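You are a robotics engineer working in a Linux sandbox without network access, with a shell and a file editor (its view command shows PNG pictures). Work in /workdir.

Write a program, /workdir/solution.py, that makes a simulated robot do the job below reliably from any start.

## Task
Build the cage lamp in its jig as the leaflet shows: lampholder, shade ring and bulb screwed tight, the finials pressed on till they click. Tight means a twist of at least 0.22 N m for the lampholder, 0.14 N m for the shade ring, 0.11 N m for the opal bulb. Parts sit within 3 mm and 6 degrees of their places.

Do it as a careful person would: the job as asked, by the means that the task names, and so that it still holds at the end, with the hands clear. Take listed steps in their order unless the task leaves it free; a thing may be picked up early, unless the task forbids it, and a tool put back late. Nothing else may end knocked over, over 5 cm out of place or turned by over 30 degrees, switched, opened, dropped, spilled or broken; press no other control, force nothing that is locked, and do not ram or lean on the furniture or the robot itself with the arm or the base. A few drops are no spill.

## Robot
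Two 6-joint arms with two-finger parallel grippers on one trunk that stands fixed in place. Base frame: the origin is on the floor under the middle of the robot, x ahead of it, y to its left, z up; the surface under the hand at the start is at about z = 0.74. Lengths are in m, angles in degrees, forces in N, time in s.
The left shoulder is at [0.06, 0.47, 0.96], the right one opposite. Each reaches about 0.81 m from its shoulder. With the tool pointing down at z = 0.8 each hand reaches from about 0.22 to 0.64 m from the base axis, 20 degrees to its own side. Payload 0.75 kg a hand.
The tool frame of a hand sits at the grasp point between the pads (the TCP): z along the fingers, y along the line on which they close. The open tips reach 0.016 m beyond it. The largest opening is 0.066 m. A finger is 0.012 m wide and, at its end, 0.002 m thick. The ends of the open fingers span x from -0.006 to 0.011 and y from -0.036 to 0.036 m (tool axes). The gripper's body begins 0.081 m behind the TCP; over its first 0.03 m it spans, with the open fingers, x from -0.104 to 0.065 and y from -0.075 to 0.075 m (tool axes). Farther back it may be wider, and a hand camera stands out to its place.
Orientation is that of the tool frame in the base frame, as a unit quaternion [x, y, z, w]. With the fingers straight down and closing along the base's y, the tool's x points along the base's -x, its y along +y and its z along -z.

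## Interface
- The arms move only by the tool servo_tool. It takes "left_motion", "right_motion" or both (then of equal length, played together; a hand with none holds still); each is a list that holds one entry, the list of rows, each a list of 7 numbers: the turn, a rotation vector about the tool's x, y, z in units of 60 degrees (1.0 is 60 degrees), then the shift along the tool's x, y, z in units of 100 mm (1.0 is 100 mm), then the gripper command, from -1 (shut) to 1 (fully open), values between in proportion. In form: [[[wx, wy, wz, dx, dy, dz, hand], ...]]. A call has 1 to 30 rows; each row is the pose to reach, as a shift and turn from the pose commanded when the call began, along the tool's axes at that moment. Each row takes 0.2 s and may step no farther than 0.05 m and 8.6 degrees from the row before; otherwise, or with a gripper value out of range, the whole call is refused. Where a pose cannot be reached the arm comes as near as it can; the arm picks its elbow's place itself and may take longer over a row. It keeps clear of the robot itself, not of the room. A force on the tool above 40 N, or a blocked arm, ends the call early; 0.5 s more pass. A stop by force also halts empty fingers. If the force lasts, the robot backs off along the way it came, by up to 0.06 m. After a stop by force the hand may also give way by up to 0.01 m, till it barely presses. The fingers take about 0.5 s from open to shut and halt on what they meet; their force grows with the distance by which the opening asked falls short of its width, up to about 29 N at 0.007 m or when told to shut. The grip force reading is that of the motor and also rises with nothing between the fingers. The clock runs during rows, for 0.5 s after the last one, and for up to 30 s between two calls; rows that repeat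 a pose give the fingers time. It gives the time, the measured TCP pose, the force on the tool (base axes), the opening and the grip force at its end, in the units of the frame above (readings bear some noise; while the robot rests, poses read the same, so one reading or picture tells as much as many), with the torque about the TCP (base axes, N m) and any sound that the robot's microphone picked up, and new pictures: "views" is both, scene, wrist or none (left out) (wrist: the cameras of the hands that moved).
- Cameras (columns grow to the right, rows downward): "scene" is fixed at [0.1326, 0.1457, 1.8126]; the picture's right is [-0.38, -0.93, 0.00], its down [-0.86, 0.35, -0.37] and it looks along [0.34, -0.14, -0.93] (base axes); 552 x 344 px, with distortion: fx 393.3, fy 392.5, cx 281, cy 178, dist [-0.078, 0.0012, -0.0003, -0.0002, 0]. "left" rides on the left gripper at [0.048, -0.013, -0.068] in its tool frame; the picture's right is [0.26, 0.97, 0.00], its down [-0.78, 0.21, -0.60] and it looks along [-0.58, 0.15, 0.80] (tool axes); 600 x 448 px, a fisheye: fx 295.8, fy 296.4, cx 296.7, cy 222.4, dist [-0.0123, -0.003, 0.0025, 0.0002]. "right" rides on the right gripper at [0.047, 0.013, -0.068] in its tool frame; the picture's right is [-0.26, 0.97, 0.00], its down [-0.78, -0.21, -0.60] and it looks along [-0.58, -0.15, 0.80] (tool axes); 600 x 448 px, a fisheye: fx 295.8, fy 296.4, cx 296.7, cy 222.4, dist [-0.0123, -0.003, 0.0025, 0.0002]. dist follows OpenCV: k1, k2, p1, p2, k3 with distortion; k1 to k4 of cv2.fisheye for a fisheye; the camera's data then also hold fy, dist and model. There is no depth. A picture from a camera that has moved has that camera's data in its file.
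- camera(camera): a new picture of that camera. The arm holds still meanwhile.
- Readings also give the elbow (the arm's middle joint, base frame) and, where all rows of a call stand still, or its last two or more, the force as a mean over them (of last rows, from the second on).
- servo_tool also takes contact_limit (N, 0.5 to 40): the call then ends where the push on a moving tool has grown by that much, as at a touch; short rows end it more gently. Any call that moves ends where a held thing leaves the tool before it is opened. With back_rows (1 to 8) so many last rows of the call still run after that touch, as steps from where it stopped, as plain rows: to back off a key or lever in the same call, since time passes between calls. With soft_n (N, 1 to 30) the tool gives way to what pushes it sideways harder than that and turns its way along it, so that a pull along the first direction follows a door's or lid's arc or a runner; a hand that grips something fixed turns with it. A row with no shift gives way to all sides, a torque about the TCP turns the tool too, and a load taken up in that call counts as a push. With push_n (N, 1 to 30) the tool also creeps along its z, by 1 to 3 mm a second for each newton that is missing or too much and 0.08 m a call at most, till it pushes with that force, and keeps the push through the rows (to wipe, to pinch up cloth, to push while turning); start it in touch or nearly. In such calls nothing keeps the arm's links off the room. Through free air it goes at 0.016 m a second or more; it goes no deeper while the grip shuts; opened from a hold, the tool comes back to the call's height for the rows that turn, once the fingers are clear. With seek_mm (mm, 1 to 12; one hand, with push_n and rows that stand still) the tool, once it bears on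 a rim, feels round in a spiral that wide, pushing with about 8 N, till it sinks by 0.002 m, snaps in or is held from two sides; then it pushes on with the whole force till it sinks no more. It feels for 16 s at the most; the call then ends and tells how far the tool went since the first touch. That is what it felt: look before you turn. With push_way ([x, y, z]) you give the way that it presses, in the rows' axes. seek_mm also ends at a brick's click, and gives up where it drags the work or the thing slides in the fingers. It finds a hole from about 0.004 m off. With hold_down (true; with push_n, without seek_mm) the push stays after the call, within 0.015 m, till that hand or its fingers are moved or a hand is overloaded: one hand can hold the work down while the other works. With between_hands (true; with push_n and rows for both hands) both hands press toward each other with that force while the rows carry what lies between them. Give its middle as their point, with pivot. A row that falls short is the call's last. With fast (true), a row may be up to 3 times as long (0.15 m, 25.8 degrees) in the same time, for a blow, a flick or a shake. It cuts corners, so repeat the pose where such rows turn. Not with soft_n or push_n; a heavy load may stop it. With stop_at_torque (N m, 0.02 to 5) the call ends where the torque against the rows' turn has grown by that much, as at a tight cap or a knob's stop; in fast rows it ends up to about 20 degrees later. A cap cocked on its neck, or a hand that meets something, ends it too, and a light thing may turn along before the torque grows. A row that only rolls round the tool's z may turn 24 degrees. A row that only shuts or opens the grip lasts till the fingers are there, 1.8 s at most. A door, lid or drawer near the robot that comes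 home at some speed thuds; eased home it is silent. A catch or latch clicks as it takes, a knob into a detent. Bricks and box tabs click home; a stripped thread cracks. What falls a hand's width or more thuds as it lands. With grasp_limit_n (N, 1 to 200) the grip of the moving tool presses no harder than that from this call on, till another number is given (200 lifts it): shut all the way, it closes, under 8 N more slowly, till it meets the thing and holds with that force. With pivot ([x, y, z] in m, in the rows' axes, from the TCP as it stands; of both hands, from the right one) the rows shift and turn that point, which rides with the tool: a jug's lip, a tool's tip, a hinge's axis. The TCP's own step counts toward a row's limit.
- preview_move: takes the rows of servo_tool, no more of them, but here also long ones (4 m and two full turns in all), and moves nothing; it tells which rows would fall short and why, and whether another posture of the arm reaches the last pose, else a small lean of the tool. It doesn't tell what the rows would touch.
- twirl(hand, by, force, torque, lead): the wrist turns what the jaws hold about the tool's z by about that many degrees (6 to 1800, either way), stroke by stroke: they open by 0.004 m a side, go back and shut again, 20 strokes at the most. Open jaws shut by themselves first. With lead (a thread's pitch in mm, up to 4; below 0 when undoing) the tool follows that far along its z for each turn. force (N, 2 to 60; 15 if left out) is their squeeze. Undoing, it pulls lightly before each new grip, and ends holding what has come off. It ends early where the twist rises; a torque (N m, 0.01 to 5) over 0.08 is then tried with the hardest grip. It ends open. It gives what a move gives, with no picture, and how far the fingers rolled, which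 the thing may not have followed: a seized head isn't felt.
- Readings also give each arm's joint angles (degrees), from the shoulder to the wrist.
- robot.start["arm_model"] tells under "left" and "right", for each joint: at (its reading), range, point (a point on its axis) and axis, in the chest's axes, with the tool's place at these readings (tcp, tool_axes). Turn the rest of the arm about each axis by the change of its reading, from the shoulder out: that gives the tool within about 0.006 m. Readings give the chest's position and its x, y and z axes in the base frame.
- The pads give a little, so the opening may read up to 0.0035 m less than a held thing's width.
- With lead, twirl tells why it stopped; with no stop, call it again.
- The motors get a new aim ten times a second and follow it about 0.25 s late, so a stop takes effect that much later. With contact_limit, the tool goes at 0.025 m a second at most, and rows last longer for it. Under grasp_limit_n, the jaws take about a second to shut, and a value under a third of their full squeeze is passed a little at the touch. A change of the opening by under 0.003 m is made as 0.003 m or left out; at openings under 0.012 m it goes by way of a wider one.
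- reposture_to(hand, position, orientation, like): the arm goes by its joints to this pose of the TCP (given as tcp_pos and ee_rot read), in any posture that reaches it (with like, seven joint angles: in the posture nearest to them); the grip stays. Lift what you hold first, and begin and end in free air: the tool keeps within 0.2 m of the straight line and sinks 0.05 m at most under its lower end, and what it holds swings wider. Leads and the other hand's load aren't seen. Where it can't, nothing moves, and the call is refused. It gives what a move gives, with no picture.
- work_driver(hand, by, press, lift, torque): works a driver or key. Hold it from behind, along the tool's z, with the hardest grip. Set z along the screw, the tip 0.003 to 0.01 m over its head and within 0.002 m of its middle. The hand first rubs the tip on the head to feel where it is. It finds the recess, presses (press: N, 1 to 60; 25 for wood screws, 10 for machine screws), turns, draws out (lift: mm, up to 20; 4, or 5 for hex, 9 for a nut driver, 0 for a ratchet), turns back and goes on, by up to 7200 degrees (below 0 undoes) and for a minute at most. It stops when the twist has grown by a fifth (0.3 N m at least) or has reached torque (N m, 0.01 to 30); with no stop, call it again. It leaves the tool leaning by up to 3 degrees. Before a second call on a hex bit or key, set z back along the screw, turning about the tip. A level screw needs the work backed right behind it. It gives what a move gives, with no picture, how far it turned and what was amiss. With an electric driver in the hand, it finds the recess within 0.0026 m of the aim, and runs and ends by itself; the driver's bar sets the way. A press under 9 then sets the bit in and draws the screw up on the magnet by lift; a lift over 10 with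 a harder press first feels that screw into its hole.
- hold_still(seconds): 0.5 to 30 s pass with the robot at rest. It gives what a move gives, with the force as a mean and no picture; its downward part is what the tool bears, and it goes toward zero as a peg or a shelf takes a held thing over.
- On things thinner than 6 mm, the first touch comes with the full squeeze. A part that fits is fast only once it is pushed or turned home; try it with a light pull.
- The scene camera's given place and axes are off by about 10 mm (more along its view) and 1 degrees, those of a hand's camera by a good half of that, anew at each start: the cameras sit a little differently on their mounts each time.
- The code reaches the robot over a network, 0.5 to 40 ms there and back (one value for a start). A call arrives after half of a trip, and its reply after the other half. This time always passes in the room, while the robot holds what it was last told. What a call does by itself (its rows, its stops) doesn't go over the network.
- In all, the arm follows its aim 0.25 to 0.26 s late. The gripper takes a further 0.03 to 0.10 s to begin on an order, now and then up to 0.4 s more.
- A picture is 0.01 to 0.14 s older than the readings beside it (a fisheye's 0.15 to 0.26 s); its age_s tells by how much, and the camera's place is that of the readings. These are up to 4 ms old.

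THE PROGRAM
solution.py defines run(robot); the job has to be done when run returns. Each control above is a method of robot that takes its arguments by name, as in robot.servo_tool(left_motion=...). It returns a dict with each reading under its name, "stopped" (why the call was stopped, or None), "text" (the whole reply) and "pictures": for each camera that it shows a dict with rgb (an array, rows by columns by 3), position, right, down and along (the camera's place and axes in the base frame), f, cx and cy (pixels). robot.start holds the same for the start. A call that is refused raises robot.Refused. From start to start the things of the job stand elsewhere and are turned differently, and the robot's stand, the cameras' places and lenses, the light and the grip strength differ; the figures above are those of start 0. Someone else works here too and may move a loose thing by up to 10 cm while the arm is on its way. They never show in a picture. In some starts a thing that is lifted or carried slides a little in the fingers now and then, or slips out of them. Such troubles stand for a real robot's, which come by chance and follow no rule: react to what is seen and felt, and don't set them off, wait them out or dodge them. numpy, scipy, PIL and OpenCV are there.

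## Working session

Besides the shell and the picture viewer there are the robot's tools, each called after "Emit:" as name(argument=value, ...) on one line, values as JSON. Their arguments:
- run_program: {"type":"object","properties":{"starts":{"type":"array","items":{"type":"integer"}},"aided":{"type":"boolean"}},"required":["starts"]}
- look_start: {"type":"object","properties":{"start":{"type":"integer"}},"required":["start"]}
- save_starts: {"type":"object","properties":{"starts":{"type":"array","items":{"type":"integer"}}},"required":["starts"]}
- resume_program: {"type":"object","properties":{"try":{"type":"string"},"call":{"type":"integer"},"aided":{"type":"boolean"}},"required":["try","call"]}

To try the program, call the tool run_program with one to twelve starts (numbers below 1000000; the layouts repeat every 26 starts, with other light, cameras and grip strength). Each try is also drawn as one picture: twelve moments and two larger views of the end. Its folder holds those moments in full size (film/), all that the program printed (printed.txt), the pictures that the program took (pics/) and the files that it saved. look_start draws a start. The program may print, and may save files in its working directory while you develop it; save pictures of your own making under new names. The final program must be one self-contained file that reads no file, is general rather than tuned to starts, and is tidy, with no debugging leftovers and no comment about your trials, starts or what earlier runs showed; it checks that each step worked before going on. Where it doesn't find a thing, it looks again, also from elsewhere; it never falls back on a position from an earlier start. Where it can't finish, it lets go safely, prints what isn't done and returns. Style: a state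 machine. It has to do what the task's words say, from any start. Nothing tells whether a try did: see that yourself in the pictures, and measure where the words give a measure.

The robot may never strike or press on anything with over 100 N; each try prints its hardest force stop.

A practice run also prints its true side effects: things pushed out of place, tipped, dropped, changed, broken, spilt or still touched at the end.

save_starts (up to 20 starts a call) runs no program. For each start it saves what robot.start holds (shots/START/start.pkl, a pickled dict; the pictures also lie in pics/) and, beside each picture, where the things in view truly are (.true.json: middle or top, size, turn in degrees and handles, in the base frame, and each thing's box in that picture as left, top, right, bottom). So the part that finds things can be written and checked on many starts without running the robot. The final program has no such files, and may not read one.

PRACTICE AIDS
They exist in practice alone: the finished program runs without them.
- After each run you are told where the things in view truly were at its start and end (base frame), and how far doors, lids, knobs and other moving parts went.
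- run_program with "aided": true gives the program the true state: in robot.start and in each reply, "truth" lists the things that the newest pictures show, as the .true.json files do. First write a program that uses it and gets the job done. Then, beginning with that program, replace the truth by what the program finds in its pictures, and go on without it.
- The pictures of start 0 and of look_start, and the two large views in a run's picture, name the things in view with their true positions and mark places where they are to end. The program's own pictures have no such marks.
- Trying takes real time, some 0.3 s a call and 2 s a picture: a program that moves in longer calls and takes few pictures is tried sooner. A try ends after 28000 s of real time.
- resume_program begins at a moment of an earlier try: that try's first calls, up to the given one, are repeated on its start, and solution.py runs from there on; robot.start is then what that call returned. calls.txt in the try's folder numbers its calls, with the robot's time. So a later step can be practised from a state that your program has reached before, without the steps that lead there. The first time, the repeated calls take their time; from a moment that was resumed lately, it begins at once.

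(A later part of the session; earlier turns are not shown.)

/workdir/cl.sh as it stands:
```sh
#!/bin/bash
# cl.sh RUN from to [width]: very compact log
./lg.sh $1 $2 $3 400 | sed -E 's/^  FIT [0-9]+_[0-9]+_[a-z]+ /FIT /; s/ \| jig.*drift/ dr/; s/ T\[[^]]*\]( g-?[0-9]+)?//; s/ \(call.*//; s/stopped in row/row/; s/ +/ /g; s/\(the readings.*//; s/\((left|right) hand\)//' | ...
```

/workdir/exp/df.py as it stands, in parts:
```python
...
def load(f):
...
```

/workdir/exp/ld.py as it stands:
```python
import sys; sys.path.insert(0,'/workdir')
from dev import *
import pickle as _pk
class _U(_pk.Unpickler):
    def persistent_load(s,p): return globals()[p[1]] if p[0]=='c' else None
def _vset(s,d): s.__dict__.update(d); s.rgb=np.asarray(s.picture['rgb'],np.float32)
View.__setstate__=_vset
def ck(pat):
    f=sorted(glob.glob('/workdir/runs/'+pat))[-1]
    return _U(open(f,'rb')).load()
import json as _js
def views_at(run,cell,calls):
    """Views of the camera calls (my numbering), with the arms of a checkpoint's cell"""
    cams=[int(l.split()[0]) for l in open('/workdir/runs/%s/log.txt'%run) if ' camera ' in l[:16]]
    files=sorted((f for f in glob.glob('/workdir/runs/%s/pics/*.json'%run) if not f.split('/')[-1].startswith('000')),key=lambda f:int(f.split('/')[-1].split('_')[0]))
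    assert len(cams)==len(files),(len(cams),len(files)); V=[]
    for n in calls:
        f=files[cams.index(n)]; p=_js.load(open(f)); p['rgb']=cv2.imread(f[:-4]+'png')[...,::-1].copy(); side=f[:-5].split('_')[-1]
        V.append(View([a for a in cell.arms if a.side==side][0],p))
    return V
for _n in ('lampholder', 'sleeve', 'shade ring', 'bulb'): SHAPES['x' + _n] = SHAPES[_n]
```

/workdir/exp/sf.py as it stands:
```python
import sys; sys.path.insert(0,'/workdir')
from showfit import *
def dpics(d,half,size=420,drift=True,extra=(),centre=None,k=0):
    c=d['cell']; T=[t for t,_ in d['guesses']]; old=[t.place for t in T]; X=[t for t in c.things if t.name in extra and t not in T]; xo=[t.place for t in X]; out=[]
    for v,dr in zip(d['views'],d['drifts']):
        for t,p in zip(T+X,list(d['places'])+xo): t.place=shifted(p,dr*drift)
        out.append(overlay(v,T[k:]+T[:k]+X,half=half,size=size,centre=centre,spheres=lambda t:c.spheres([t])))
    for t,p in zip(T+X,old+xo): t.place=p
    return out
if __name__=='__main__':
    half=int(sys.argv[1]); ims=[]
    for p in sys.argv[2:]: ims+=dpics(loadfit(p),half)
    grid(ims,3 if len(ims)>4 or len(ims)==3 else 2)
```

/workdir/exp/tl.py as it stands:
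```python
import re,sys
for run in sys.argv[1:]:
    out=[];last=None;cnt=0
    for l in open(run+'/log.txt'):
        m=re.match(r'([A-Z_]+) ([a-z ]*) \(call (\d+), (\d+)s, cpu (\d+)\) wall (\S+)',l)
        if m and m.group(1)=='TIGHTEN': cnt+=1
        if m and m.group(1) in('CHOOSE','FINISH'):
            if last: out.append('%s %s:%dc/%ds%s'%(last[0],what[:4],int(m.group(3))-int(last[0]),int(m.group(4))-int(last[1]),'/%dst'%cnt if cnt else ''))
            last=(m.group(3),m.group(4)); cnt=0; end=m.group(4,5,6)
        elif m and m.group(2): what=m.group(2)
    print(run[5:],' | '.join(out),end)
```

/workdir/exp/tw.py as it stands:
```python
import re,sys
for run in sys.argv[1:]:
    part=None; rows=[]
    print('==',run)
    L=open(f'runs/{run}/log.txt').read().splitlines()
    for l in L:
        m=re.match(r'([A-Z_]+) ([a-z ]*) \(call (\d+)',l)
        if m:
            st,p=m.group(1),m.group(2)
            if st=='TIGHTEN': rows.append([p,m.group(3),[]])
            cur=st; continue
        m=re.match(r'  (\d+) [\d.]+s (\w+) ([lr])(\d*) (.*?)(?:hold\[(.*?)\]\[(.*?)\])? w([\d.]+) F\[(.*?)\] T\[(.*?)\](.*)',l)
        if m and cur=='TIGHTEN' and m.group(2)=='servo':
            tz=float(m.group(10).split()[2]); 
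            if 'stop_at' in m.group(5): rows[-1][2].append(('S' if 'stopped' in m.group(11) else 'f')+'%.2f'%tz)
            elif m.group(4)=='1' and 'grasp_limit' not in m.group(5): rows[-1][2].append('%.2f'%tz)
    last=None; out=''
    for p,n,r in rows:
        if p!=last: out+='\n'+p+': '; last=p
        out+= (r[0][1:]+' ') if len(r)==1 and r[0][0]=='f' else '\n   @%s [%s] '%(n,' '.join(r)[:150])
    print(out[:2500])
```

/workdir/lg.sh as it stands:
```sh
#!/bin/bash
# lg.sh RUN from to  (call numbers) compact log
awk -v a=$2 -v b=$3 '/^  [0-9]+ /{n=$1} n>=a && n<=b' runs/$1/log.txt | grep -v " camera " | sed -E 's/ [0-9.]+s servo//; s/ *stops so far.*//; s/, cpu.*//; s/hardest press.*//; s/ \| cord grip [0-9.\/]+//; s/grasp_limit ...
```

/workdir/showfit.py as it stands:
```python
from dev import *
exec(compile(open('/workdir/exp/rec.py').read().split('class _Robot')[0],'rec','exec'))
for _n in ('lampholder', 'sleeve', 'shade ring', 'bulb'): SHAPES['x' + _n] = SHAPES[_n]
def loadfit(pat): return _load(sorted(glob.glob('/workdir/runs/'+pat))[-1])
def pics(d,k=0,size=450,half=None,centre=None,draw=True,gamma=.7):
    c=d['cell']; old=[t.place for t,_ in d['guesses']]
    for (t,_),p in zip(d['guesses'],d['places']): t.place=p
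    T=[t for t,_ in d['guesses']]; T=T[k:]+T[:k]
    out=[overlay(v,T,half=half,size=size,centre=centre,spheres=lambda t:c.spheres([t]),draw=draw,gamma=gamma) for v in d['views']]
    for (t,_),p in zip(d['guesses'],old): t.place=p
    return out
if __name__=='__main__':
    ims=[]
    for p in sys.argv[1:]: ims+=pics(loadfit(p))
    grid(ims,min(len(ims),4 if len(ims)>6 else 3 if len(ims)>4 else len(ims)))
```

Emit:
run_program(starts=[109,116,125,120])

```text
start 109: the program ran to its end; ended at 2360 s after 1025 calls; force stops 0; side effects: none; picture: runs/024_start109/film.png
truly, at the start (base frame, m): cord grip middle [0.525, -0.195, 0.793], turned -90.0 degrees; lamp collar middle [0.324, 0.252, 0.748], turned -50.0 degrees; slotted hub middle [0.292, -0.02, 0.76], turned 136.0 degrees; brass sleeve middle [0.233, -0.231, 0.765], turned 96.0 degrees; cage rib middle [0.473, 0.415, 0.847], turned 0.0 degrees; cage rib middle [0.473, 0.365, 0.847], turned 0.0 degrees; cage rib middle [0.473, 0.315, 0.847], turned 0.0 degrees; cage rib middle [0.473, 0.265, 0.847], turned 0.0 degrees; cage rib middle [0.473, 0.215, 0.847], turned 0.0 degrees; cage rib middle [0.473, 0.165, 0.847], turned 0.0 degrees; cage hoop middle [0.375, -0.384, 0.754], turned -92.0 degrees; lampholder middle [0.52, -0.242, 0.792], turned -89.0 degrees; shade ring middle [0.525, -0.325, 0.77], turned -90.0 degrees; opal bulb middle [0.347, -0.213, 0.762], turned 121.0 degrees; brass finial middle [0.629, 0.436, 0.748], turned -180.0 degrees; brass finial middle [0.512, -0.042, 0.748], turned -92.0 degrees
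truly, at the end (base frame, m): cord grip middle [0.42, 0.0, 0.801], turned -30.0 degrees; slotted hub middle [0.42, 0.0, 0.818], turned 150.0 degrees; brass sleeve middle [0.421, 0.0, 0.849], turned -132.0 degrees; cage rib middle [0.481, 0.035, 0.905], turned 30.0 degrees; cage rib middle [0.42, 0.07, 0.905], turned 90.0 degrees; cage rib middle [0.36, 0.034, 0.906], turned 150.0 degrees; cage rib middle [0.36, -0.035, 0.905], turned -150.0 degrees; cage rib middle [0.421, -0.07, 0.905], turned -90.0 degrees; cage rib middle [0.481, -0.035, 0.905], turned -30.0 degrees; cage hoop middle [0.421, -0.001, 0.996], turned -150.0 degrees; lampholder middle [0.42, 0.0, 0.866], turned -5.0 degrees; shade ring middle [0.42, 0.0, 0.88], turned -163.0 degrees; opal bulb middle [0.42, -0.001, 0.92], turned -74.0 degrees; brass finial middle [0.421, -0.079, 1.007], turned 28.0 degrees; brass finial middle [0.353, 0.038, 1.007], turned 29.0 degrees; brass finial middle [0.42, 0.079, 1.007], turned 163.0 degrees
back_off: the rib did not go in
align: the rib has slid in the fingers
back_off: the rib did not go in
back_off: the rib did not go in
back_off: the rib did not go in
fetch: the finial is not where it was
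The lamp is built.
ended at call 1025 time 2360 fitted 20

start 116: the program ran to its end; ended at 1906 s after 839 calls; force stops 0; side effects: none; picture: runs/024_start116/film.png
truly, at the start (base frame, m): cord grip middle [0.525, -0.245, 0.793], turned -90.0 degrees; lamp collar middle [0.535, 0.001, 0.748], turned 153.0 degrees; slotted hub middle [0.322, -0.179, 0.76], turned -172.0 degrees; brass sleeve middle [0.211, -0.26, 0.765], turned 45.0 degrees; cage rib middle [0.473, 0.365, 0.847], turned 0.0 degrees; cage rib middle [0.473, 0.315, 0.847], turned 0.0 degrees; cage rib middle [0.473, 0.265, 0.847], turned 0.0 degrees; cage rib middle [0.473, 0.215, 0.847], turned 0.0 degrees; cage rib middle [0.473, 0.165, 0.847], turned 0.0 degrees; cage rib middle [0.473, 0.115, 0.847], turned 0.0 degrees; cage hoop middle [0.355, -0.4, 0.754], turned -90.0 degrees; lampholder middle [0.525, -0.296, 0.792], turned -109.0 degrees; shade ring middle [0.525, -0.375, 0.77], turned -90.0 degrees; opal bulb middle [0.56, -0.109, 0.762], turned 14.0 degrees; brass finial middle [0.272, 0.277, 0.748], turned 142.0 degrees; brass finial middle [0.556, 0.144, 0.748], turned -172.0 degrees
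truly, at the end (base frame, m): slotted hub middle [0.42, -0.05, 0.818], turned 149.0 degrees; brass sleeve middle [0.42, -0.05, 0.849], turned -168.0 degrees; cage rib middle [0.481, -0.016, 0.905], turned 29.0 degrees; cage rib middle [0.421, 0.02, 0.905], turned 89.0 degrees; cage rib middle [0.36, -0.014, 0.905], turned 149.0 degrees; cage rib middle [0.36, -0.084, 0.905], turned -151.0 degrees; cage rib middle [0.419, -0.12, 0.905], turned -91.0 degrees; cage rib middle [0.481, -0.086, 0.905], turned -31.0 degrees; cage hoop middle [0.42, -0.05, 0.996], turned 29.0 degrees; lampholder middle [0.42, -0.05, 0.866], turned -89.0 degrees; shade ring middle [0.42, -0.05, 0.88], turned -149.0 degrees; opal bulb middle [0.421, -0.051, 0.92], turned -47.0 degrees; brass finial middle [0.352, -0.01, 1.007], turned -98.0 degrees; brass finial middle [0.489, -0.011, 1.007], turned -142.0 degrees; brass finial middle [0.421, 0.029, 1.007], turned 80.0 degrees; brass finial middle [0.419, -0.13, 1.007], turned 77.0 degrees
insert: the shade ring did not go all the way down
The lamp is built.
ended at call 839 time 1906 fitted 20

start 125: the program ran to its end; ended at 1782 s after 815 calls; force stops 0; side effects: none; picture: runs/024_start125/film.png
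truly, at the start (base frame, m): cord grip middle [0.625, -0.195, 0.793], turned -90.0 degrees; lamp collar middle [0.497, -0.109, 0.748], turned 131.0 degrees; slotted hub middle [0.649, -0.04, 0.76], turned 105.0 degrees; brass sleeve middle [0.376, -0.143, 0.765], turned 140.0 degrees; cage rib middle [0.573, 0.415, 0.847], turned 0.0 degrees; cage rib middle [0.573, 0.365, 0.847], turned 0.0 degrees; cage rib middle [0.573, 0.315, 0.847], turned 0.0 degrees; cage rib middle [0.573, 0.265, 0.847], turned 0.0 degrees; cage rib middle [0.573, 0.215, 0.847], turned 0.0 degrees; cage rib middle [0.573, 0.165, 0.847], turned 0.0 degrees; cage hoop middle [0.48, -0.354, 0.754], turned -89.0 degrees; lampholder middle [0.626, -0.245, 0.792], turned -95.0 degrees; shade ring middle [0.623, -0.337, 0.77], turned -89.0 degrees; opal bulb middle [0.627, -0.437, 0.762], turned 172.0 degrees; brass finial middle [0.417, 0.231, 0.748], turned -35.0 degrees; brass finial middle [0.451, 0.358, 0.748], turned -44.0 degrees
truly, at the end (base frame, m): slotted hub middle [0.52, 0.0, 0.818], turned 150.0 degrees; brass sleeve middle [0.521, 0.0, 0.849], turned -171.0 degrees; cage rib middle [0.581, 0.035, 0.905], turned 30.0 degrees; cage rib middle [0.52, 0.07, 0.905], turned 90.0 degrees; cage rib middle [0.459, -0.035, 0.905], turned -150.0 degrees; cage rib middle [0.459, 0.035, 0.905], turned 150.0 degrees; cage rib middle [0.52, -0.07, 0.905], turned -90.0 degrees; cage rib middle [0.581, -0.035, 0.905], turned -30.0 degrees; cage hoop middle [0.519, -0.001, 0.996], turned 150.0 degrees; lampholder middle [0.52, 0.0, 0.866], turned -103.0 degrees; shade ring middle [0.52, 0.0, 0.88], turned -102.0 degrees; opal bulb middle [0.52, -0.001, 0.92], turned -103.0 degrees; brass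 finial middle [0.52, 0.079, 1.007], turned -115.0 degrees; brass finial middle [0.52, -0.079, 1.007], turned -135.0 degrees; brass finial middle [0.589, -0.04, 1.007], turned -123.0 degrees; brass finial middle [0.451, 0.04, 1.007], turned -59.0 degrees
The lamp is built.
ended at call 815 time 1782 fitted 20

start 120: the program ran to its end; ended at 1684 s after 762 calls; force stops 0; side effects: none; picture: runs/024_start120/film.png
truly, at the start (base frame, m): cord grip middle [0.525, -0.245, 0.793], turned -90.0 degrees; lamp collar middle [0.271, -0.159, 0.748], turned -77.0 degrees; slotted hub middle [0.394, -0.19, 0.76], turned 154.0 degrees; brass sleeve middle [0.339, -0.065, 0.765], turned -161.0 degrees; cage rib middle [0.473, 0.365, 0.847], turned 0.0 degrees; cage rib middle [0.473, 0.315, 0.847], turned 0.0 degrees; cage rib middle [0.473, 0.265, 0.847], turned 0.0 degrees; cage rib middle [0.473, 0.215, 0.847], turned 0.0 degrees; cage rib middle [0.473, 0.165, 0.847], turned 0.0 degrees; cage rib middle [0.473, 0.115, 0.847], turned 0.0 degrees; cage hoop middle [0.37, -0.431, 0.754], turned -87.0 degrees; lampholder middle [0.525, -0.288, 0.783], turned -1.0 degrees; shade ring middle [0.525, -0.375, 0.77], turned -90.0 degrees; opal bulb middle [0.592, -0.297, 0.762], turned -124.0 degrees; brass finial middle [0.269, 0.19, 0.748], turned 25.0 degrees; brass finial middle [0.623, 0.179, 0.748], turned -172.0 degrees
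truly, at the end (base frame, m): slotted hub middle [0.42, -0.05, 0.818], turned -152.0 degrees; brass sleeve middle [0.42, -0.05, 0.849], turned 150.0 degrees; cage rib middle [0.482, -0.017, 0.905], turned 28.0 degrees; cage rib middle [0.422, 0.02, 0.905], turned 88.0 degrees; cage rib middle [0.361, -0.013, 0.905], turned 148.0 degrees; cage rib middle [0.358, -0.082, 0.905], turned -152.0 degrees; cage rib middle [0.417, -0.12, 0.905], turned -92.0 degrees; cage rib middle [0.479, -0.087, 0.905], turned -32.0 degrees; cage hoop middle [0.419, -0.049, 0.996], turned -152.0 degrees; lampholder middle [0.42, -0.05, 0.866], turned -86.0 degrees; shade ring middle [0.42, -0.05, 0.88], turned -165.0 degrees; opal bulb middle [0.421, -0.051, 0.92], turned -34.0 degrees; brass finial middle [0.349, -0.086, 1.007], turned 111.0 degrees; brass finial middle [0.49, -0.013, 1.007], turned -122.0 degrees; brass finial middle [0.417, -0.129, 1.007], turned 128.0 degrees; brass finial middle [0.353, -0.009, 1.007], turned 26.0 degrees
fetch: the finial is not where it was
The lamp is built.
ended at call 762 time 1684 fitted 20
```

```bash
cd /workdir; export OMP_NUM_THREADS=1; python exp/tl.py runs/024_* | cut -c1-560; python exp/tw.py 024_start109 024_start116 024_start120 024_start125 | grep -v "^$" | sed -E 's/^([a-z ]+): .*/\1/' | tr '\n' ' ' | sed 's/== /\n/g; s/  */ /g' | cut -c1-700; echo; for r in runs/023_* runs/024_*; do echo -n "$r snaps: "; grep -c -i "snap" $r/log.txt; done; grep -h -o "heard.*" runs/02[34]_*/log.txt | cut -c1-40 | sort | uniq -c
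```

```text
024_start109 65 cord:15c/34s | 80 coll:25c/55s | 105 hub:26c/56s | 131 lamp:93c/231s/11st | 224 slee:28c/76s | 252 shad:108c/215s/9st | 360 bulb:70c/174s/8st | 430 rib:74c/200s | 504 rib:93c/222s | 597 rib:64c/132s | 661 rib:54c/120s | 715 rib:62c/122s | 777 rib:38c/80s | 815 hoop:25c/45s | 840 fini:25c/53s | 865 fini:26c/54s | 891 fini:45c/92s | 936 fini:7c/21s | 943 fini:27c/61s | 970 fini:27c/62s | 997 fini:25c/62s | 1022 fini:0c/0s ('2346', '194', '15:28:12')
024_start116 65 cord:21c/57s | 86 coll:18c/40s | 104 hub:23c/43s | 127 lamp:120c/206s/9st | 247 slee:21c/48s | 268 shad:82c/225s/7st | 350 bulb:80c/185s/8st | 430 rib:65c/168s | 495 rib:46c/101s | 541 rib:30c/60s | 571 rib:52c/104s | 623 rib:27c/53s | 650 rib:29c/59s | 679 hoop:20c/39s | 699 fini:24c/48s | 723 fini:22c/49s | 745 fini:20c/45s | 765 fini:19c/49s | 784 fini:26c/55s | 810 fini:27c/78s | 837 fini:0c/0s ('1894', '177', '15:10:26')
024_start120 45 cord:16c/40s | 61 coll:23c/48s | 84 hub:21c/41s | 105 lamp:106c/224s/9st | 211 slee:21c/48s | 232 shad:88c/184s/7st | 320 bulb:83c/193s/8st | 403 rib:40c/89s | 443 rib:44c/97s | 487 rib:25c/48s | 512 rib:31c/65s | 543 rib:21c/46s | 564 rib:43c/90s | 607 hoop:22c/41s | 629 fini:9c/20s | 638 fini:23c/45s | 661 fini:19c/48s | 680 fini:20c/42s | 700 fini:19c/47s | 719 fini:23c/54s | 742 fini:18c/36s | 760 fini:0c/0s ('1673', '137', '15:03:01')
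024_start125 35 cord:15c/58s | 50 coll:20c/34s | 70 hub:22c/40s | 92 lamp:105c/228s/17st | 197 slee:23c/57s | 220 shad:100c/224s/14st | 320 bulb:68c/175s/12st | 388 rib:29c/58s | 417 rib:31c/62s | 448 rib:28c/57s | 476 rib:31c/61s | 507 rib:33c/84s | 540 rib:33c/66s | 573 hoop:43c/83s | 616 fini:27c/59s | 643 fini:46c/85s | 689 fini:41c/71s | 730 fini:10c/27s | 740 fini:24c/56s | 764 fini:25c/52s | 789 fini:24c/53s | 813 fini:0c/0s ('1772', '141', '15:07:40')

024_start109 lampholder @205 [f-0.01 S-0.05 0.18 0.18 0.30 0.32 0.36 0.40 0.48 0.53 0.58 0.61 0.67 0.76] shade ring @311 [S-0.07 0.13 0.05 0.15 0.06 0.10 0.13 0.09 0.10 0.13 0.11 -0.01 0.07 0.06 0.00 0.10 0.03 0.06 0.08 0.07 0.03 0.04 0.05 0.05 0.04 0.00 0.03 -0.01 0.01 -] bulb @406 [f-0.02 S-0.15 0.31 0.25 0.28 0.26 0.34 0.31 0.29 0.29 0.37 0.32 0.32 0.35 0.33 0.34 0.29 0.30 0.48] 
024_start116 lampholder @174 [S-0.03 0.03 0.06 0.07 0.05 0.00 0.05 0.11 0.01 0.06 0.05 0.07 0.07 0.07 0.05 0.10 0.07 0.04 0.06 0.05 0.06 0.07 0.03 0.06 0.07 0.07 0.04 0.04 0.04 0.0] @224 [S0.00 0.15 0.21 0.26 0.35 0.35 0.41 0.45 0.51 0.56 0.58 0.63 0.71 0.72 0.63 0.61 0.52 0.50] shade ring @334 [S-0.02 0.13 0.24 0.25 0.37 0.37 0.38 0.42 0.41 0.40 0.46] bulb @398 [f0.00 f0.09] @403 [S-0.08 0.05 0.21 0.22 0.14 0.24 0.15 0.24 0.15 0.21 0.22 0.16 0.23 0.29 0.26 0.30 0.25 0.30 0.24 0.18 0.35 0.49] 
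024_start120 lampholder @158 [S-0.02 0.06 0.05 0.06 0.12 0.05 0.07 0.09 0.04 0.11 0.06 0.08 0.08 0.05 0.09 0.08 0.11 0.08 0.05 0.05 0.07 0.11 0.09 0.11 0.07 0.11 0.08 0.07 0.12] @191 [S-0.06 0.26 0.35 0.37 0.37 0.51 0.53 0.56 0.63 0.67 0.67 0.53 0.69 0.71 0.79] shade ring @280 [S-0.01 0.08 0.05 0.01 0.05 0.05 0.04 0.11 0.06 0.03 0.03 0.05 0.07 0.07 0.06 0.04 0.02 0.04 0.03 0.08 0.05 0.05 0.03 0.02 0.03 0.05 0.06 0.04 0.14 0.1] bulb @368 [f0.02 f0.04] @373 [S-0.06 0.16 0.18 0.18 0.22 0.16 0.21 0.22 0.22 0.22 0.26 0.26 0.27 0.25 0.27 0.26 0.28 0.15 0.31 0.24 0.23 0.30 0.25 0.31 0.40] 
024_start125 lampholder @176 [S-0.11 0.26 0.38 0.39 0.42 0.53 0.48 0.57 0.57 0.53 0.62 0.71 0.70 0.66 0.67 0.68] shade ring @299 [S-0.09 0.21 0.42 0.43 0.47 0.42 0.33 0.30 0.23 0.34 0.28 0.44 0.44 0.48 0.42 0.55] bulb @381 [S-0.15 0.56] 

runs/023_start105 snaps: 6
runs/023_start111 snaps: 6
runs/023_start114 snaps: 6
runs/023_start123 snaps: 6
runs/024_start109 snaps: 6
runs/024_start116 snaps: 6
runs/024_start120 snaps: 6
runs/024_start125 snaps: 6
     42 heard: snap
      6 heard: snap stops so far: 3, the hardest
```

```bash
cd /workdir; export OMP_NUM_THREADS=1; g(){ awk "/call $2,/,/call $3,/" runs/$1/log.txt | grep  "GAUGED\|PLAN\|SETBACK\|^PROBE\|^LOWER\|^RELEASE\|^PRESS\|^LEAVE" | sed -E 's/ [a-z]+ \(call ([0-9]+).*/ \1/; s/  GAUGED seat//; s/ doubt.*//; s/  PLAN/\nPLAN/' | tr '\n' ' ' | sed 's/ PLAN/\nPLAN/g'| cut -c1-1100; echo; }; g 024_start109 430 777; python exp/goes2.py 24; python -c "
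import pickle
for r in pickle.load(open('v/goes.pkl','rb')): print(*r,end=' | ')"
```

```text
PLAN rib left cost 3.9 lean 52>53 [-4.6 -2.4 32.3][-0.7 0.0 1.3] [-4.5 -2.1 32.5][-0.1 0.1 1.1] PROBE 446 [-6.3 -1.5 27.4][-0.2 1.4 -1.5] [-5.7 -1.2 28.3][-0.9 0.6 -2.6] PROBE 458 [-1.3 -2.0 28.2][-0.4 0.9 0.0] PROBE 462 [-1.0 -1.9 28.7][-0.7 0.6 -0.1] PROBE 470   SETBACK the rib did not go in REPLAN 475 [-3.1 -1.9 30.7][0.0 0.4 -0.2] [-3.1 -2.3 31.2][0.2 0.5 -0.3] PROBE 480 [-1.6 -1.4 32.3][-0.2 0.0 -0.4] [-1.8 -2.1 32.7][-0.4 -0.0 -0.8] [-1.7 -2.1 32.7][-0.4 -0.0 -1.2] PROBE 495 LOWER 498 [0.2 -2.1 -1.9][-0.2 -0.2 0.0] RELEASE 500 
PLAN rib left cost 2.3 lean 41>44   SETBACK the rib has slid in the fingers REPLAN 520 [-2.2 2.1 24.9][0.8 1.8 -0.8] [-2.7 1.2 25.2][1.0 1.8 -0.9] [-2.3 -0.1 25.6][1.0 1.7 -0.3] PROBE 526 [-7.1 -0.2 31.3][-0.3 1.3 -0.2] [-7.6 -1.8 32.2][-0.3 1.2 -0.1] [-7.1 -2.6 32.8][-0.2 1.1 0.5] PROBE 540 [-3.6 -0.7 30.5][-1.3 0.4 -0.2] [-4.0 -1.5 30.3][-0.8 0.2 -0.5] [-3.5 -2.6 31.0][-0.6 0.2 0.6] PROBE 553 [-5.7 -3.2 30.1][-0.0 1.5 -0.9] [-6.2 -3.3 30.0][-0.3 1.3 -1.1] [-6.0 -3.7 30.1][-0.2 1.4 -0.7] PROBE 566   SETBACK the rib did not go in REPLAN 571 [1.2 -1.0 33.6][-0.0 0.2 0.9] [1.4 -1.4 34.1][-0.1 -0.0 0.6] PROBE 586 LOWER 591 [0.0 0.2 -0.0][0.2 0.4 -0.7] RELEASE 593 
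PLAN rib left cost 1.5 lean 42>40 [-1.3 -3.6 33.1][-0.2 -0.2 -0.1] PROBE 611 [-0.9 -3.5 32.3][-1.2 0.8 -0.7] PROBE 615 [0.0 -4.6 32.4][-1.1 -0.2 -0.7] PROBE 620 [-2.1 -2.0 32.7][-1.6 0.0 -0.2] PROBE 628   SETBACK the rib did not go in REPLAN 633 [-2.8 -0.7 34.0][0.2 1.3 -0.2] [-3.0 -0.9 34.1][0.3 1.4 0.3] [-2.9 -0.9 34.0][0.2 1.4 0.2] PROBE 639 [2.1 -4.6 31.9][-1.8 0.1 -0.1] [2.1 -4.6 31.9][-1.8 0.1 0.3] [1.9 -4.4 32.0][-2.0 0.3 0.4] PROBE 652 LOWER 655 [-0.6 -0.3 0.3][-0.4 0.2 -0.9] RELEASE 657 
PLAN rib left cost 2.6 lean 41>44 [-2.0 2.7 29.1][0.8 0.3 -0.7] [-2.3 1.7 29.7][0.8 0.3 -0.7] PROBE 677 [-3.3 3.5 28.2][0.8 0.7 -1.2] [-4.9 3.7 29.0][0.7 0.4 -1.5] PROBE 687 [-3.9 2.2 31.8][0.4 -0.1 -0.2] [-4.4 1.3 32.5][0.5 -0.1 -0.2] PROBE 695 [-1.4 2.2 32.4][1.1 0.2 -0.4] [-2.2 1.4 33.0][1.3 -0.1 -1.2] PROBE 706 LOWER 709 [1.0 0.1 -0.5][-0.4 0.4 -0.6] RELEASE 711 
PLAN rib left cost 1.7 lean 42>40 [-0.8 -1.9 38.6][1.0 -1.2 0.8] PROBE 727 [2.1 -6.0 32.3][-1.2 -1.2 0.4] PROBE 734 [-0.6 -4.8 31.2][-1.1 -0.2 -1.1] PROBE 739 [2.7 -4.2 29.0][-0.8 -1.8 0.2] PROBE 747   SETBACK the rib did not go in REPLAN 752 [-1.6 -2.1 30.0][-1.0 -0.1 -0.2] [-1.3 -2.0 29.9][-1.3 -0.3 -0.3] [-1.3 -2.0 30.0][-1.3 -0.3 -0.4] PROBE 758 [0.8 -3.9 32.7][-1.0 -0.1 -1.2] [0.8 -3.8 32.7][-1.1 -0.1 -1.1] PROBE 768 LOWER 771 [0.3 -0.5 0.4][-0.2 -0.8 -0.5] RELEASE 773 

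blind
   ('out', False) 4 mean 1.5 [2, 2, 1, 1]
   ('out', True) 5 mean 4.2 [6, 5, 4, 4, 2]
   ('seen', False) 10 mean 2.4 [6, 6, 4, 2, 1, 1, 1, 1]
   ('seen', True) 5 mean 1.2 [2, 1, 1, 1, 1]
024_109 l 30 134 x 53 0.5 0.42 0 3 6
024_109 l -30 195 y 41 0.35 0.42 0 5 5
024_109 l 90 69 x 40 0.52 0.42 0 0 6
024_109 l -90 169 y 44 0.49 0.42 0 5 4
024_109 l 150 63 x 40 0.58 0.42 0 0 6
024_116 r 30 168 y 35 0.48 0.42 0 5 4
024_116 r -90 107 y 23 0.33 0.42 0 0 4
024_109 l 30 134 x 53 0.5 0.42 0 3 6 | 024_109 l -30 195 y 41 0.35 0.42 0 5 5 | 024_109 l 90 69 x 40 0.52 0.42 0 0 6 | 024_109 l -90 169 y 44 0.49 0.42 0 5 4 | 024_109 l 150 63 x 40 0.58 0.42 0 0 6 | 024_109 r -150 104 y 40 0.52 0.42 0 0 1 | 024_116 r 30 168 y 35 0.48 0.42 0 5 4 | 024_116 r -30 85 x 47 0.36 0.42 0 5 2 | 024_116 l 90 63 x 40 0.39 0.42 0 1 2 | 024_116 r -90 107 y 23 0.33 0.42 0 0 4 | 024_116 l 150 131 y 12 0.44 0.42 0 0 1 | 024_116 r -150 106 y 24 0.52 0.42 0 0 1 | 024_120 r 30 167 y 40 0.59 0.42 0 5 2 | 024_120 r -30 85 x 48 0.31 0.42 0 5 2 | 024_120 l 90 65 x 40 0.35 0.42 0 0 1 | 024_120 r -90 85 y 30 0.37 0.42 0 0 1 | 024_120 l 150 136 y 11 0.44 0.42 0 0 1 | 024_120 r -150 137 y 12 0.51 0.42 0 0 2 | 024_125 l 30 133 x 50 0.36 0.53 0 0 1 | 024_125 r -30 106 x 58 0.38 0.53 0 5 1 | 024_125 l 90 129 x 59 0.59 0.53 0 0 1 | 024_125 r -90 87 y 30 0.3 0.53 0 0 1 | 024_125 r 150 86 x 47 0.47 0.53 0 3 1 | 024_125 r -150 107 y 40 0.53 0.53 0 0 1 | 
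```

```bash
cd /workdir; export OMP_NUM_THREADS=1; ./cl.sh 024_start109 608 657 100 | sed -E 's/FIT [0-9] rib [0-9./]+ //g; s/ w[0-9.]+ / /g; s/GAUGED seat\[[^]]*\]\[[^]]*\] doubt \[[^]]*\]//g; s/ [0-9]+ r[0-9]+ F\[[^]]*\]//g; s/ dr [^A-Z]*/ /g' | cut -c1-420; python exp/sf.py 60 '024_start109/fit/0640*' '024_start109/fit/0612*' 2>&1 | tail -1; ls runs/024_start109/fit | grep "^06[0-5]" | tr '\n' ' '
```

```text
 608 l24 seat[-11.3 126.4 91.3][17.2 2.0 -46.6] F[1 0 3] 609 l23 seat[-1.7 -1.8 36.1][-0.6 0.0 -0.3] F[-0 -1 -2]
ALIGN rib d[0.3 -1.5 -3.4][0.2 -0.3 0.1] PROBE rib 613 l4 seat[-0.3 0.3 29.9][0.1 -0.1 -0.4] F[1 -2 -4] 614 l10 seat[0.2 -2.6 21.1][-0.7 0.0 -0.1] F[-1 2 -1] BACK_OFF rib 615 l6 seat[-1.0 -3.2 32.3][-0.8 0.4 -0.4] F[5 -6 -2]
ALIGN rib d[-0.2 -0.6 0.0][-0.2 0.1 -0.4] PROBE rib 618 l23 seat[3.1 -3.5 21.2][-0.2 3.0 0.1] F[7 -8 -1] 619 l23 seat[0.4 -2.2 20.9][-0.7 -0.2 -0.1] F[-0 1 0] BACK_OFF rib 620 l6 seat[-0.1 -4.9 32.7][-1.1 -0.2 0.1] F[3 -4 -3]
ALIGN rib d[-0.3 -0.4 0.1][-0.1 -0.2 -0.5] PROBE rib 623 l4 seat[-3.7 0.2 29.2][0.2 0.4 -0.4] F[-2 3 -3] 624 l4 seat[-1.3 -0.6 31.1][-0.1 0.2 -0.2] F[-3 3 -4] 625 l4 seat[-0.9 -0.9 31.6][-0.3 0.2 -0.0] F[-0 1 -1] 626 l4 seat[0.1 -1.4 32.0][-0.4 -0.2 -0.0] F[-1 1 -2] 627 l10 seat[0.1 -1.7 20.9][-0.8 -0.2 0.0] F[-1 2 -0] BACK_OFF rib 628 l6 seat[-1.1 -1.3 32.0][-0.9 -0.1 0.1] F[-3 5 -3]
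ALIGN rib d[-0.8 -1.1 1.0][-0.6 0.2 -0.8] PROBE rib 631 l19 seat[0.8 -2.8 20.2][3.7 -0.2 -0.3] F[-7 9 3] 632 l18 seat[1.6 -1.4 19.3][-0.4 0.0 -0.0] F[0 1 -1] BACK_OFF rib 633 l7 seat[1.3 -1.7 31.4][-0.6 0.1 0.1] F[3 -3 -2]
SETBACK the rib did not go in
RECOVER rib REPLAN rib BRING rib 634 l4 seat[-1.7 -1.8 34.5][-0.3 0.4 0.1] F[3 -4 -3]
ALIGN rib d[-0.6 1.3 -0.6][0.3 0.8 -1.2] PROBE rib 641 l6 seat[-1.3 -0.8 31.4][-0.2 0.5 0.1] F[-2 2 -1] 642 l4 seat[-2.1 0.9 28.7][0.1 0.3 -0.2] F[-1 1 -3] 643 l4 seat[-1.7 0.4 29.6][0.0 0.2 -0.2] F[-0 1 -4] 644 l4 seat[-1.3 0.4 30.0][0.1 0.1 -0.4] F[2 -3 -2] 645 l11 seat[1.8 -2.7 20.3][-0.9 -0.2 0.1] F[-1 1 -1] BACK_OFF rib 646 l7 seat[2.9 -3.9 30.1][-1.1 -0.2 0.2] F[3 -1 -3]
ALIGN rib d[-0.8 0.1 0.8][-0.4 0.5 -0.6] PROBE rib 654 l19 seat[0.7 -3.2 17.3][4.1 -0.1 -0.3] F[-6 10 2] 655 l18 seat[0.5 -1.3 15.5][-0.3 -0.1 -0.0] F[5 -7 -2] LOWER rib 656 l7 seat[0.8 -1.3 7.4][-0.1 -0.1 0.1] F[1 0 -2] 657 l7 seat[1.0 -1.1 0.8][-0.6 -0.0 0.3] F[3 -1 -2] 
0601_61_rib.pkl 0612_62_rib.pkl 0617_63_rib.pkl 0622_64_rib.pkl 0630_65_rib.pkl 0636_66_rib.pkl 0638_67_rib.pkl 0640_68_rib.pkl 0649_69_rib.pkl 0651_70_rib.pkl 0653_71_rib.pkl 0659_72_rib.pkl 
```

```bash
cd /workdir; sed -n '40,44p' runs/024_start109/calls.txt | cut -c1-500; cat src/b_views.py
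```

```text
40 114.8 s camera
41 117.4 s servo_tool
42 117.4 s camera
43 127.0 s servo_tool
44 127.0 s camera
# ------------------------------------------------------------- calibration

class Linkage:
    """One arm as it truly is. Its errors: joint offsets, tilt and shift of its foot, and
    turn and shift of its camera."""

    SPREAD = np.r_[rad([1, 1, 1, 3, 3, 3, 0.5, 0.5]), [0.003] * 3, rad([0.7] * 3), [0.008] * 3]

    def __init__(self, side):
        self.side = side
        self.errors = np.zeros(len(self.SPREAD))
        self.mount = None

    def foot(self, errors=None):
        e = self.errors if errors is None else errors
        return shifted(turned(np.eye(4), np.r_[e[6:8], 0], shoulder(self.side)), e[8:11])

    def tool(self, q, errors=None):
        """The true pose of the tool at the joint readings q."""
        e = self.errors if errors is None else errors
        return self.foot(e) @ forward(self.side, q + e[:6])

    def joints(self, t):
        """The joint readings at which the tool truly has the poses t."""
        return backward(self.side, inverse(self.foot()) @ t) - self.errors[:6]

    def lens(self, errors=None):
        e = self.errors if errors is None else errors
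        return pose(self.mount[:3, 3] + e[14:], turn(e[11:14]) @ self.mount[:3, :3])

    def camera(self, q, errors=None):
        return self.tool(q, errors) @ self.lens(errors)


def told_pose(reply, side):
    return pose(reply[side + "_tcp_pos"], Rotation.from_quat(reply[side + "_ee_rot"]).as_matrix())


def told_camera(picture):
    axes = np.array([picture["right"], picture["down"], picture["along"]]).T
    return pose(picture["position"], Rotation.from_matrix(axes).as_matrix())


class View:
    """A picture of a hand's fisheye camera, with the place that it was taken from and the
    parts of the robot that stand in it."""

    def __init__(self, arm, picture):
        self.linkage, self.picture, self.width = arm.linkage, picture, arm.width
        self.other = arm.other.spheres(loaded=False)
        self.rgb = np.asarray(picture["rgb"], np.float32)
        self.focal = np.array([picture["f"], picture["fy"]])
        self.middle = np.array([picture["cx"], picture["cy"]])
        self.nudge = np.zeros(6)
        self.locate()

    def locate(self):
        link = self.linkage
        self.q = backward(link.side, told_camera(self.picture) @ inverse(link.mount))
        t = link.camera(self.q)
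        self.camera = pose(t[:3, 3] + self.nudge[:3], turn(self.nudge[3:]) @ t[:3, :3])
        self.eye = self.camera[:3, 3]
        self.tool = self.camera @ inverse(link.lens())
        self.robot = np.vstack([placed(self.tool, fingers(self.width)), self.other])

    def project(self, points):
        c = (points - self.eye) @ self.camera[:3, :3]
        r = np.hypot(c[..., 0], c[..., 1]) + 1e-12
        angle = np.arctan2(r, c[..., 2])
        bent = angle * np.polyval(np.r_[self.picture["dist"][3::-1], 1], np.minimum(angle, 1.3) ** 2)
        return c[..., :2] * (bent / r)[..., None] * self.focal + self.middle

    def inside(self, pixels, border=3):
        size = np.array(self.rgb.shape[1::-1])
        return (((pixels > border) & (pixels < size - 1 - border)).all(-1)
                & (norm((pixels - self.middle) / self.focal, axis=-1) < 1.03))

    @cached_property
    def free(self):
        """An image that is 1 where the robot is not in the way."""
        free = np.ones(self.rgb.shape[:2], np.uint8)
        rays, radii = self.robot[:, :3] - self.eye, self.robot[:, 3]
        far = norm(rays, axis=1)
        ahead = (rays @ self.camera[:3, 2] > 0.2 * far) & (far > radii)
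        for pixel, size in zip(self.project(self.robot[ahead, :3]), np.arcsin(radii[ahead] / far[ahead])):
            cv2.circle(free, np.int32(pixel), int(1.1 * size * self.focal[0] + 6), 0, -1)
        return free

    def blanked(self, spheres):
        """This view with the spheres blanked out like the robot."""
        view = copy(self)
        view.robot = np.vstack([self.robot, spheres])
        vars(view).pop("free", None)
        return view

    def shows(self, pixels):
        return self.inside(pixels) & (sample(self.free, pixels) > 0)

    @cached_property
    def tint(self):
        """The picture as lightness, redness and yellowness against the table's colour, and how much darker a thin line is than its sides."""
        pixels = self.project(np.stack(np.meshgrid(np.arange(0.28, 0.72, 0.01), np.arange(-0.55, 0.4, 0.01), TABLE), -1))
        shown, logs = self.shows(pixels), np.log(self.rgb + 10)
        table = sample(logs, pixels[shown]) if shown.any() else logs[self.free > 0]
        tint = (logs - np.median(table, 0)) @ np.float32([[1 / 3, 1, 0.5], [1 / 3, -1, 0.5], [1 / 3, 0, -1]])
        return np.dstack([tint, cv2.morphologyEx(tint[..., 0], cv2.MORPH_BLACKHAT, np.ones((15, 15)))])


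def sample(image, pixels):
    """The image's values at any array of pixel places."""
    flat = np.asarray(pixels, np.float32).reshape(-1, 2)
    count = len(flat)
    flat = np.vstack([flat, np.zeros((512 - count % 512, 2), np.float32)]).reshape(-1, 512, 2)
    values = cv2.remap(image, flat, None, cv2.INTER_LINEAR, borderMode=cv2.BORDER_REPLICATE)
    return values.reshape((-1,) + image.shape[2:])[:count].reshape(pixels.shape[:-1] + image.shape[2:])


def blur(image, sigma):
    return cv2.GaussianBlur(image, (0, 0), sigma)


class Grain:
    """The wood grain of the table top as one view shows it from straight above."""

    CORNER, EXTENT, HALF = np.array([0.14, -0.7]), np.array([0.62, 1.3]), 11

    def __init__(self, view, cell, raised_things):
        self.view, self.cell = view, cell
        cells = np.indices((self.EXTENT / cell).astype(int)).transpose(1, 2, 0)
        points = self.place(cells)
        pixels = view.project(points)
        red = blur(view.rgb[..., 0], 1.2)
        bright = cv2.erode(np.float32(red > 0.6 * np.percentile(red, 75)), np.ones((7, 7)))
        smear = ((points - view.eye) ** 2).sum(-1) / (view.eye[2] - TABLE) / view.focal[0]
        good = np.float32((sample(bright, pixels) > 0.99) & view.inside(pixels) & (smear < 2.2 * cell))
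        for corners in raised_things:
            below = corners[corners[:, 2] < view.eye[2] - 0.01] - view.eye
            shadow = view.eye[:2] + below[:, :2] * (TABLE - view.eye[2]) / below[:, 2:]
            outline = cv2.convexHull(np.int32((shadow - self.CORNER) / cell)[:, ::-1].copy())
            cv2.fillConvexPoly(good, outline, 0)
        light = sample(np.log(view.rgb[..., 1:].mean(-1) + 10), pixels) * good
        fine, broad = (blur(light, s) / (blur(good, s) + 1e-6) for s in (1, 4))
        self.image = np.tanh((fine - broad) / 0.04) * good
        self.whole = cv2.erode(good, np.ones((2 * self.HALF + 1,) * 2), borderValue=0) > 0
        self.richness = cv2.cornerMinEigenVal(self.image, 2 * self.HALF - 3)

    def place(self, cells):
        flat = self.CORNER + self.cell * cells
        return np.concatenate([flat, np.full(flat.shape[:-1] + (1,), TABLE)], -1)

    def shared(self, other):
        return np.argwhere((self.whole & other.whole)[::self.HALF, ::self.HALF]) * self.HALF

    def matches(self, other, reach, most=70):
        """Rays of both cameras to the same bits of grain, and how sharply each bit is set."""
        h, far = self.HALF, self.HALF + reach
        spots = self.shared(other)
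        spots = spots[((spots >= far) & (spots < np.array(self.image.shape) - far)).all(1)]
        found = []
        for i, j in spots[np.argsort(-self.richness[tuple(spots.T)])[:most]]:
            score = cv2.matchTemplate(other.image[i - far:i + far + 1, j - far:j + far + 1],
                                      self.image[i - h:i + h + 1, j - h:j + h + 1], cv2.TM_CCOEFF_NORMED)
            _, top, _, (x, y) = cv2.minMaxLoc(score)
            if top < 0.72 or min(x, y) == 0 or max(x, y) == 2 * reach:
                continue
            n = score[y - 1:y + 2, x - 1:x + 2]
            skew = (n[0, 2] + n[2, 0] - n[2, 2] - n[0, 0]) / 4
            bend = np.array([[2 * top - n[0, 1] - n[2, 1], skew], [skew, 2 * top - n[1, 0] - n[1, 2]]])
            sharp, ways = np.linalg.eigh(bend)
            if sharp[0] < 0.002:
                continue
            part = np.linalg.solve(bend, [n[2, 1] - n[0, 1], n[1, 2] - n[1, 0]]) / 2
            if np.abs(part).max() < 1.2:
                weight = ways * np.sqrt(np.maximum(sharp - 0.01, 1e-4) / (1.02 - top)) @ ways.T
                found.append(np.r_[i, j, i + y - reach + part[0], j + x - reach + part[1], weight.ravel()])
        found = np.reshape(found, (-1, 8))
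        return (apply(inverse(self.view.camera), self.place(found[:, :2])),
                apply(inverse(other.view.camera), self.place(found[:, 2:4])),
                found[:, 4:].reshape(-1, 2, 2) / self.cell)


def table_hits(cameras, rays):
    """Where the rays meet the table, and how that changes with each camera's pose."""
    eye, way = cameras[:, :3, 3], np.einsum("nij,nj->ni", cameras[:, :3, :3], rays)
    way = way * (TABLE - eye[:, 2:]) / way[:, 2:]
    slide = np.concatenate([np.tile(np.eye(2), (len(way), 1, 1)), -way[:, :2, None] / way[:, 2:, None]], 2)
    return (eye + way)[:, :2], np.concatenate([slide, np.cross(way[:, None], slide)], 2)


def camera_slopes(view):
    """How a view's camera pose changes with its arm's errors."""
    link, step = view.linkage, 1e-5
    now = link.camera(view.q)
    then = [link.camera(view.q, link.errors + step * e) for e in np.eye(len(link.errors))]
    return np.array([np.r_[t[:3, 3] - now[:3, 3], rotvec(t[:3, :3] @ now[:3, :3].T)] for t in then]).T / step


def calibrate(views, cell, reach, raised_things=()):
    """Sets both arms' errors so that all views agree on the table's grain.
    Returns the number of agreeing bits of grain for each view."""
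    grains = [Grain(v, cell, raised_things) for v in views]
    pairs = {(i, j): a.matches(b, reach) for j, b in enumerate(grains) for i, a in enumerate(grains[:j])}
    first, second = (np.concatenate([np.full(len(m[0]), k[n]) for k, m in pairs.items()]) for n in (0, 1))
    rays_a, rays_b, weight = (np.concatenate([m[n] for m in pairs.values()]) for n in range(3))
    links = sorted({v.linkage for v in views}, key=lambda link: link.side)
    size, count = len(Linkage.SPREAD), len(views)
    spread = np.concatenate([Linkage.SPREAD for _ in links] + [[0.0003] * 3 + [0.001] * 3] * count)
    rows = np.arange(len(first))
    for scale in np.maximum(0.3, 0.5 * reach * 0.65 ** np.arange(12)):
        cameras = np.array([v.camera for v in views])
        hit_a, slope_a = table_hits(cameras[first], rays_a)
        hit_b, slope_b = table_hits(cameras[second], rays_b)
        miss = np.einsum("nij,nj->ni", weight, hit_a - hit_b)
        slopes = np.zeros((len(miss), count, 2, 6))
        for index, slope in ((first, slope_a), (second, -slope_b)):
            slopes[rows, index] = weight @ slope
            slopes[rows, index, :, 2] -= miss / (2 * (cameras[index, 2, 3:] - TABLE))
        trust = 0.3 / scale / (1 + (miss ** 2).sum(1) / scale ** 2)
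        slopes = (slopes * trust[:, None, None, None]).transpose(0, 2, 1, 3).reshape(-1, 6 * count)
        share = np.hstack([np.zeros((6 * count, size * len(links))), np.eye(6 * count)])
        for n, view in enumerate(views):
            k = links.index(view.linkage)
            share[6 * n:6 * n + 6, size * k:size * (k + 1)] = camera_slopes(view)
        now = np.concatenate([link.errors for link in links] + [v.nudge for v in views])
        now -= np.linalg.solve(share.T @ (slopes.T @ slopes) @ share + np.diag(spread ** -2),
                               share.T @ (slopes.T @ (miss * trust[:, None]).ravel()) + now / spread ** 2)
        for k, link in enumerate(links):
            link.errors = now[size * k:size * (k + 1)]
        for view, nudge in zip(views, now[size * len(links):].reshape(-1, 6)):
            view.nudge = nudge
            view.locate()
    agreed = norm(miss, axis=1) < 0.4
    return np.bincount(np.r_[first[agreed], second[agreed]], minlength=count)
```

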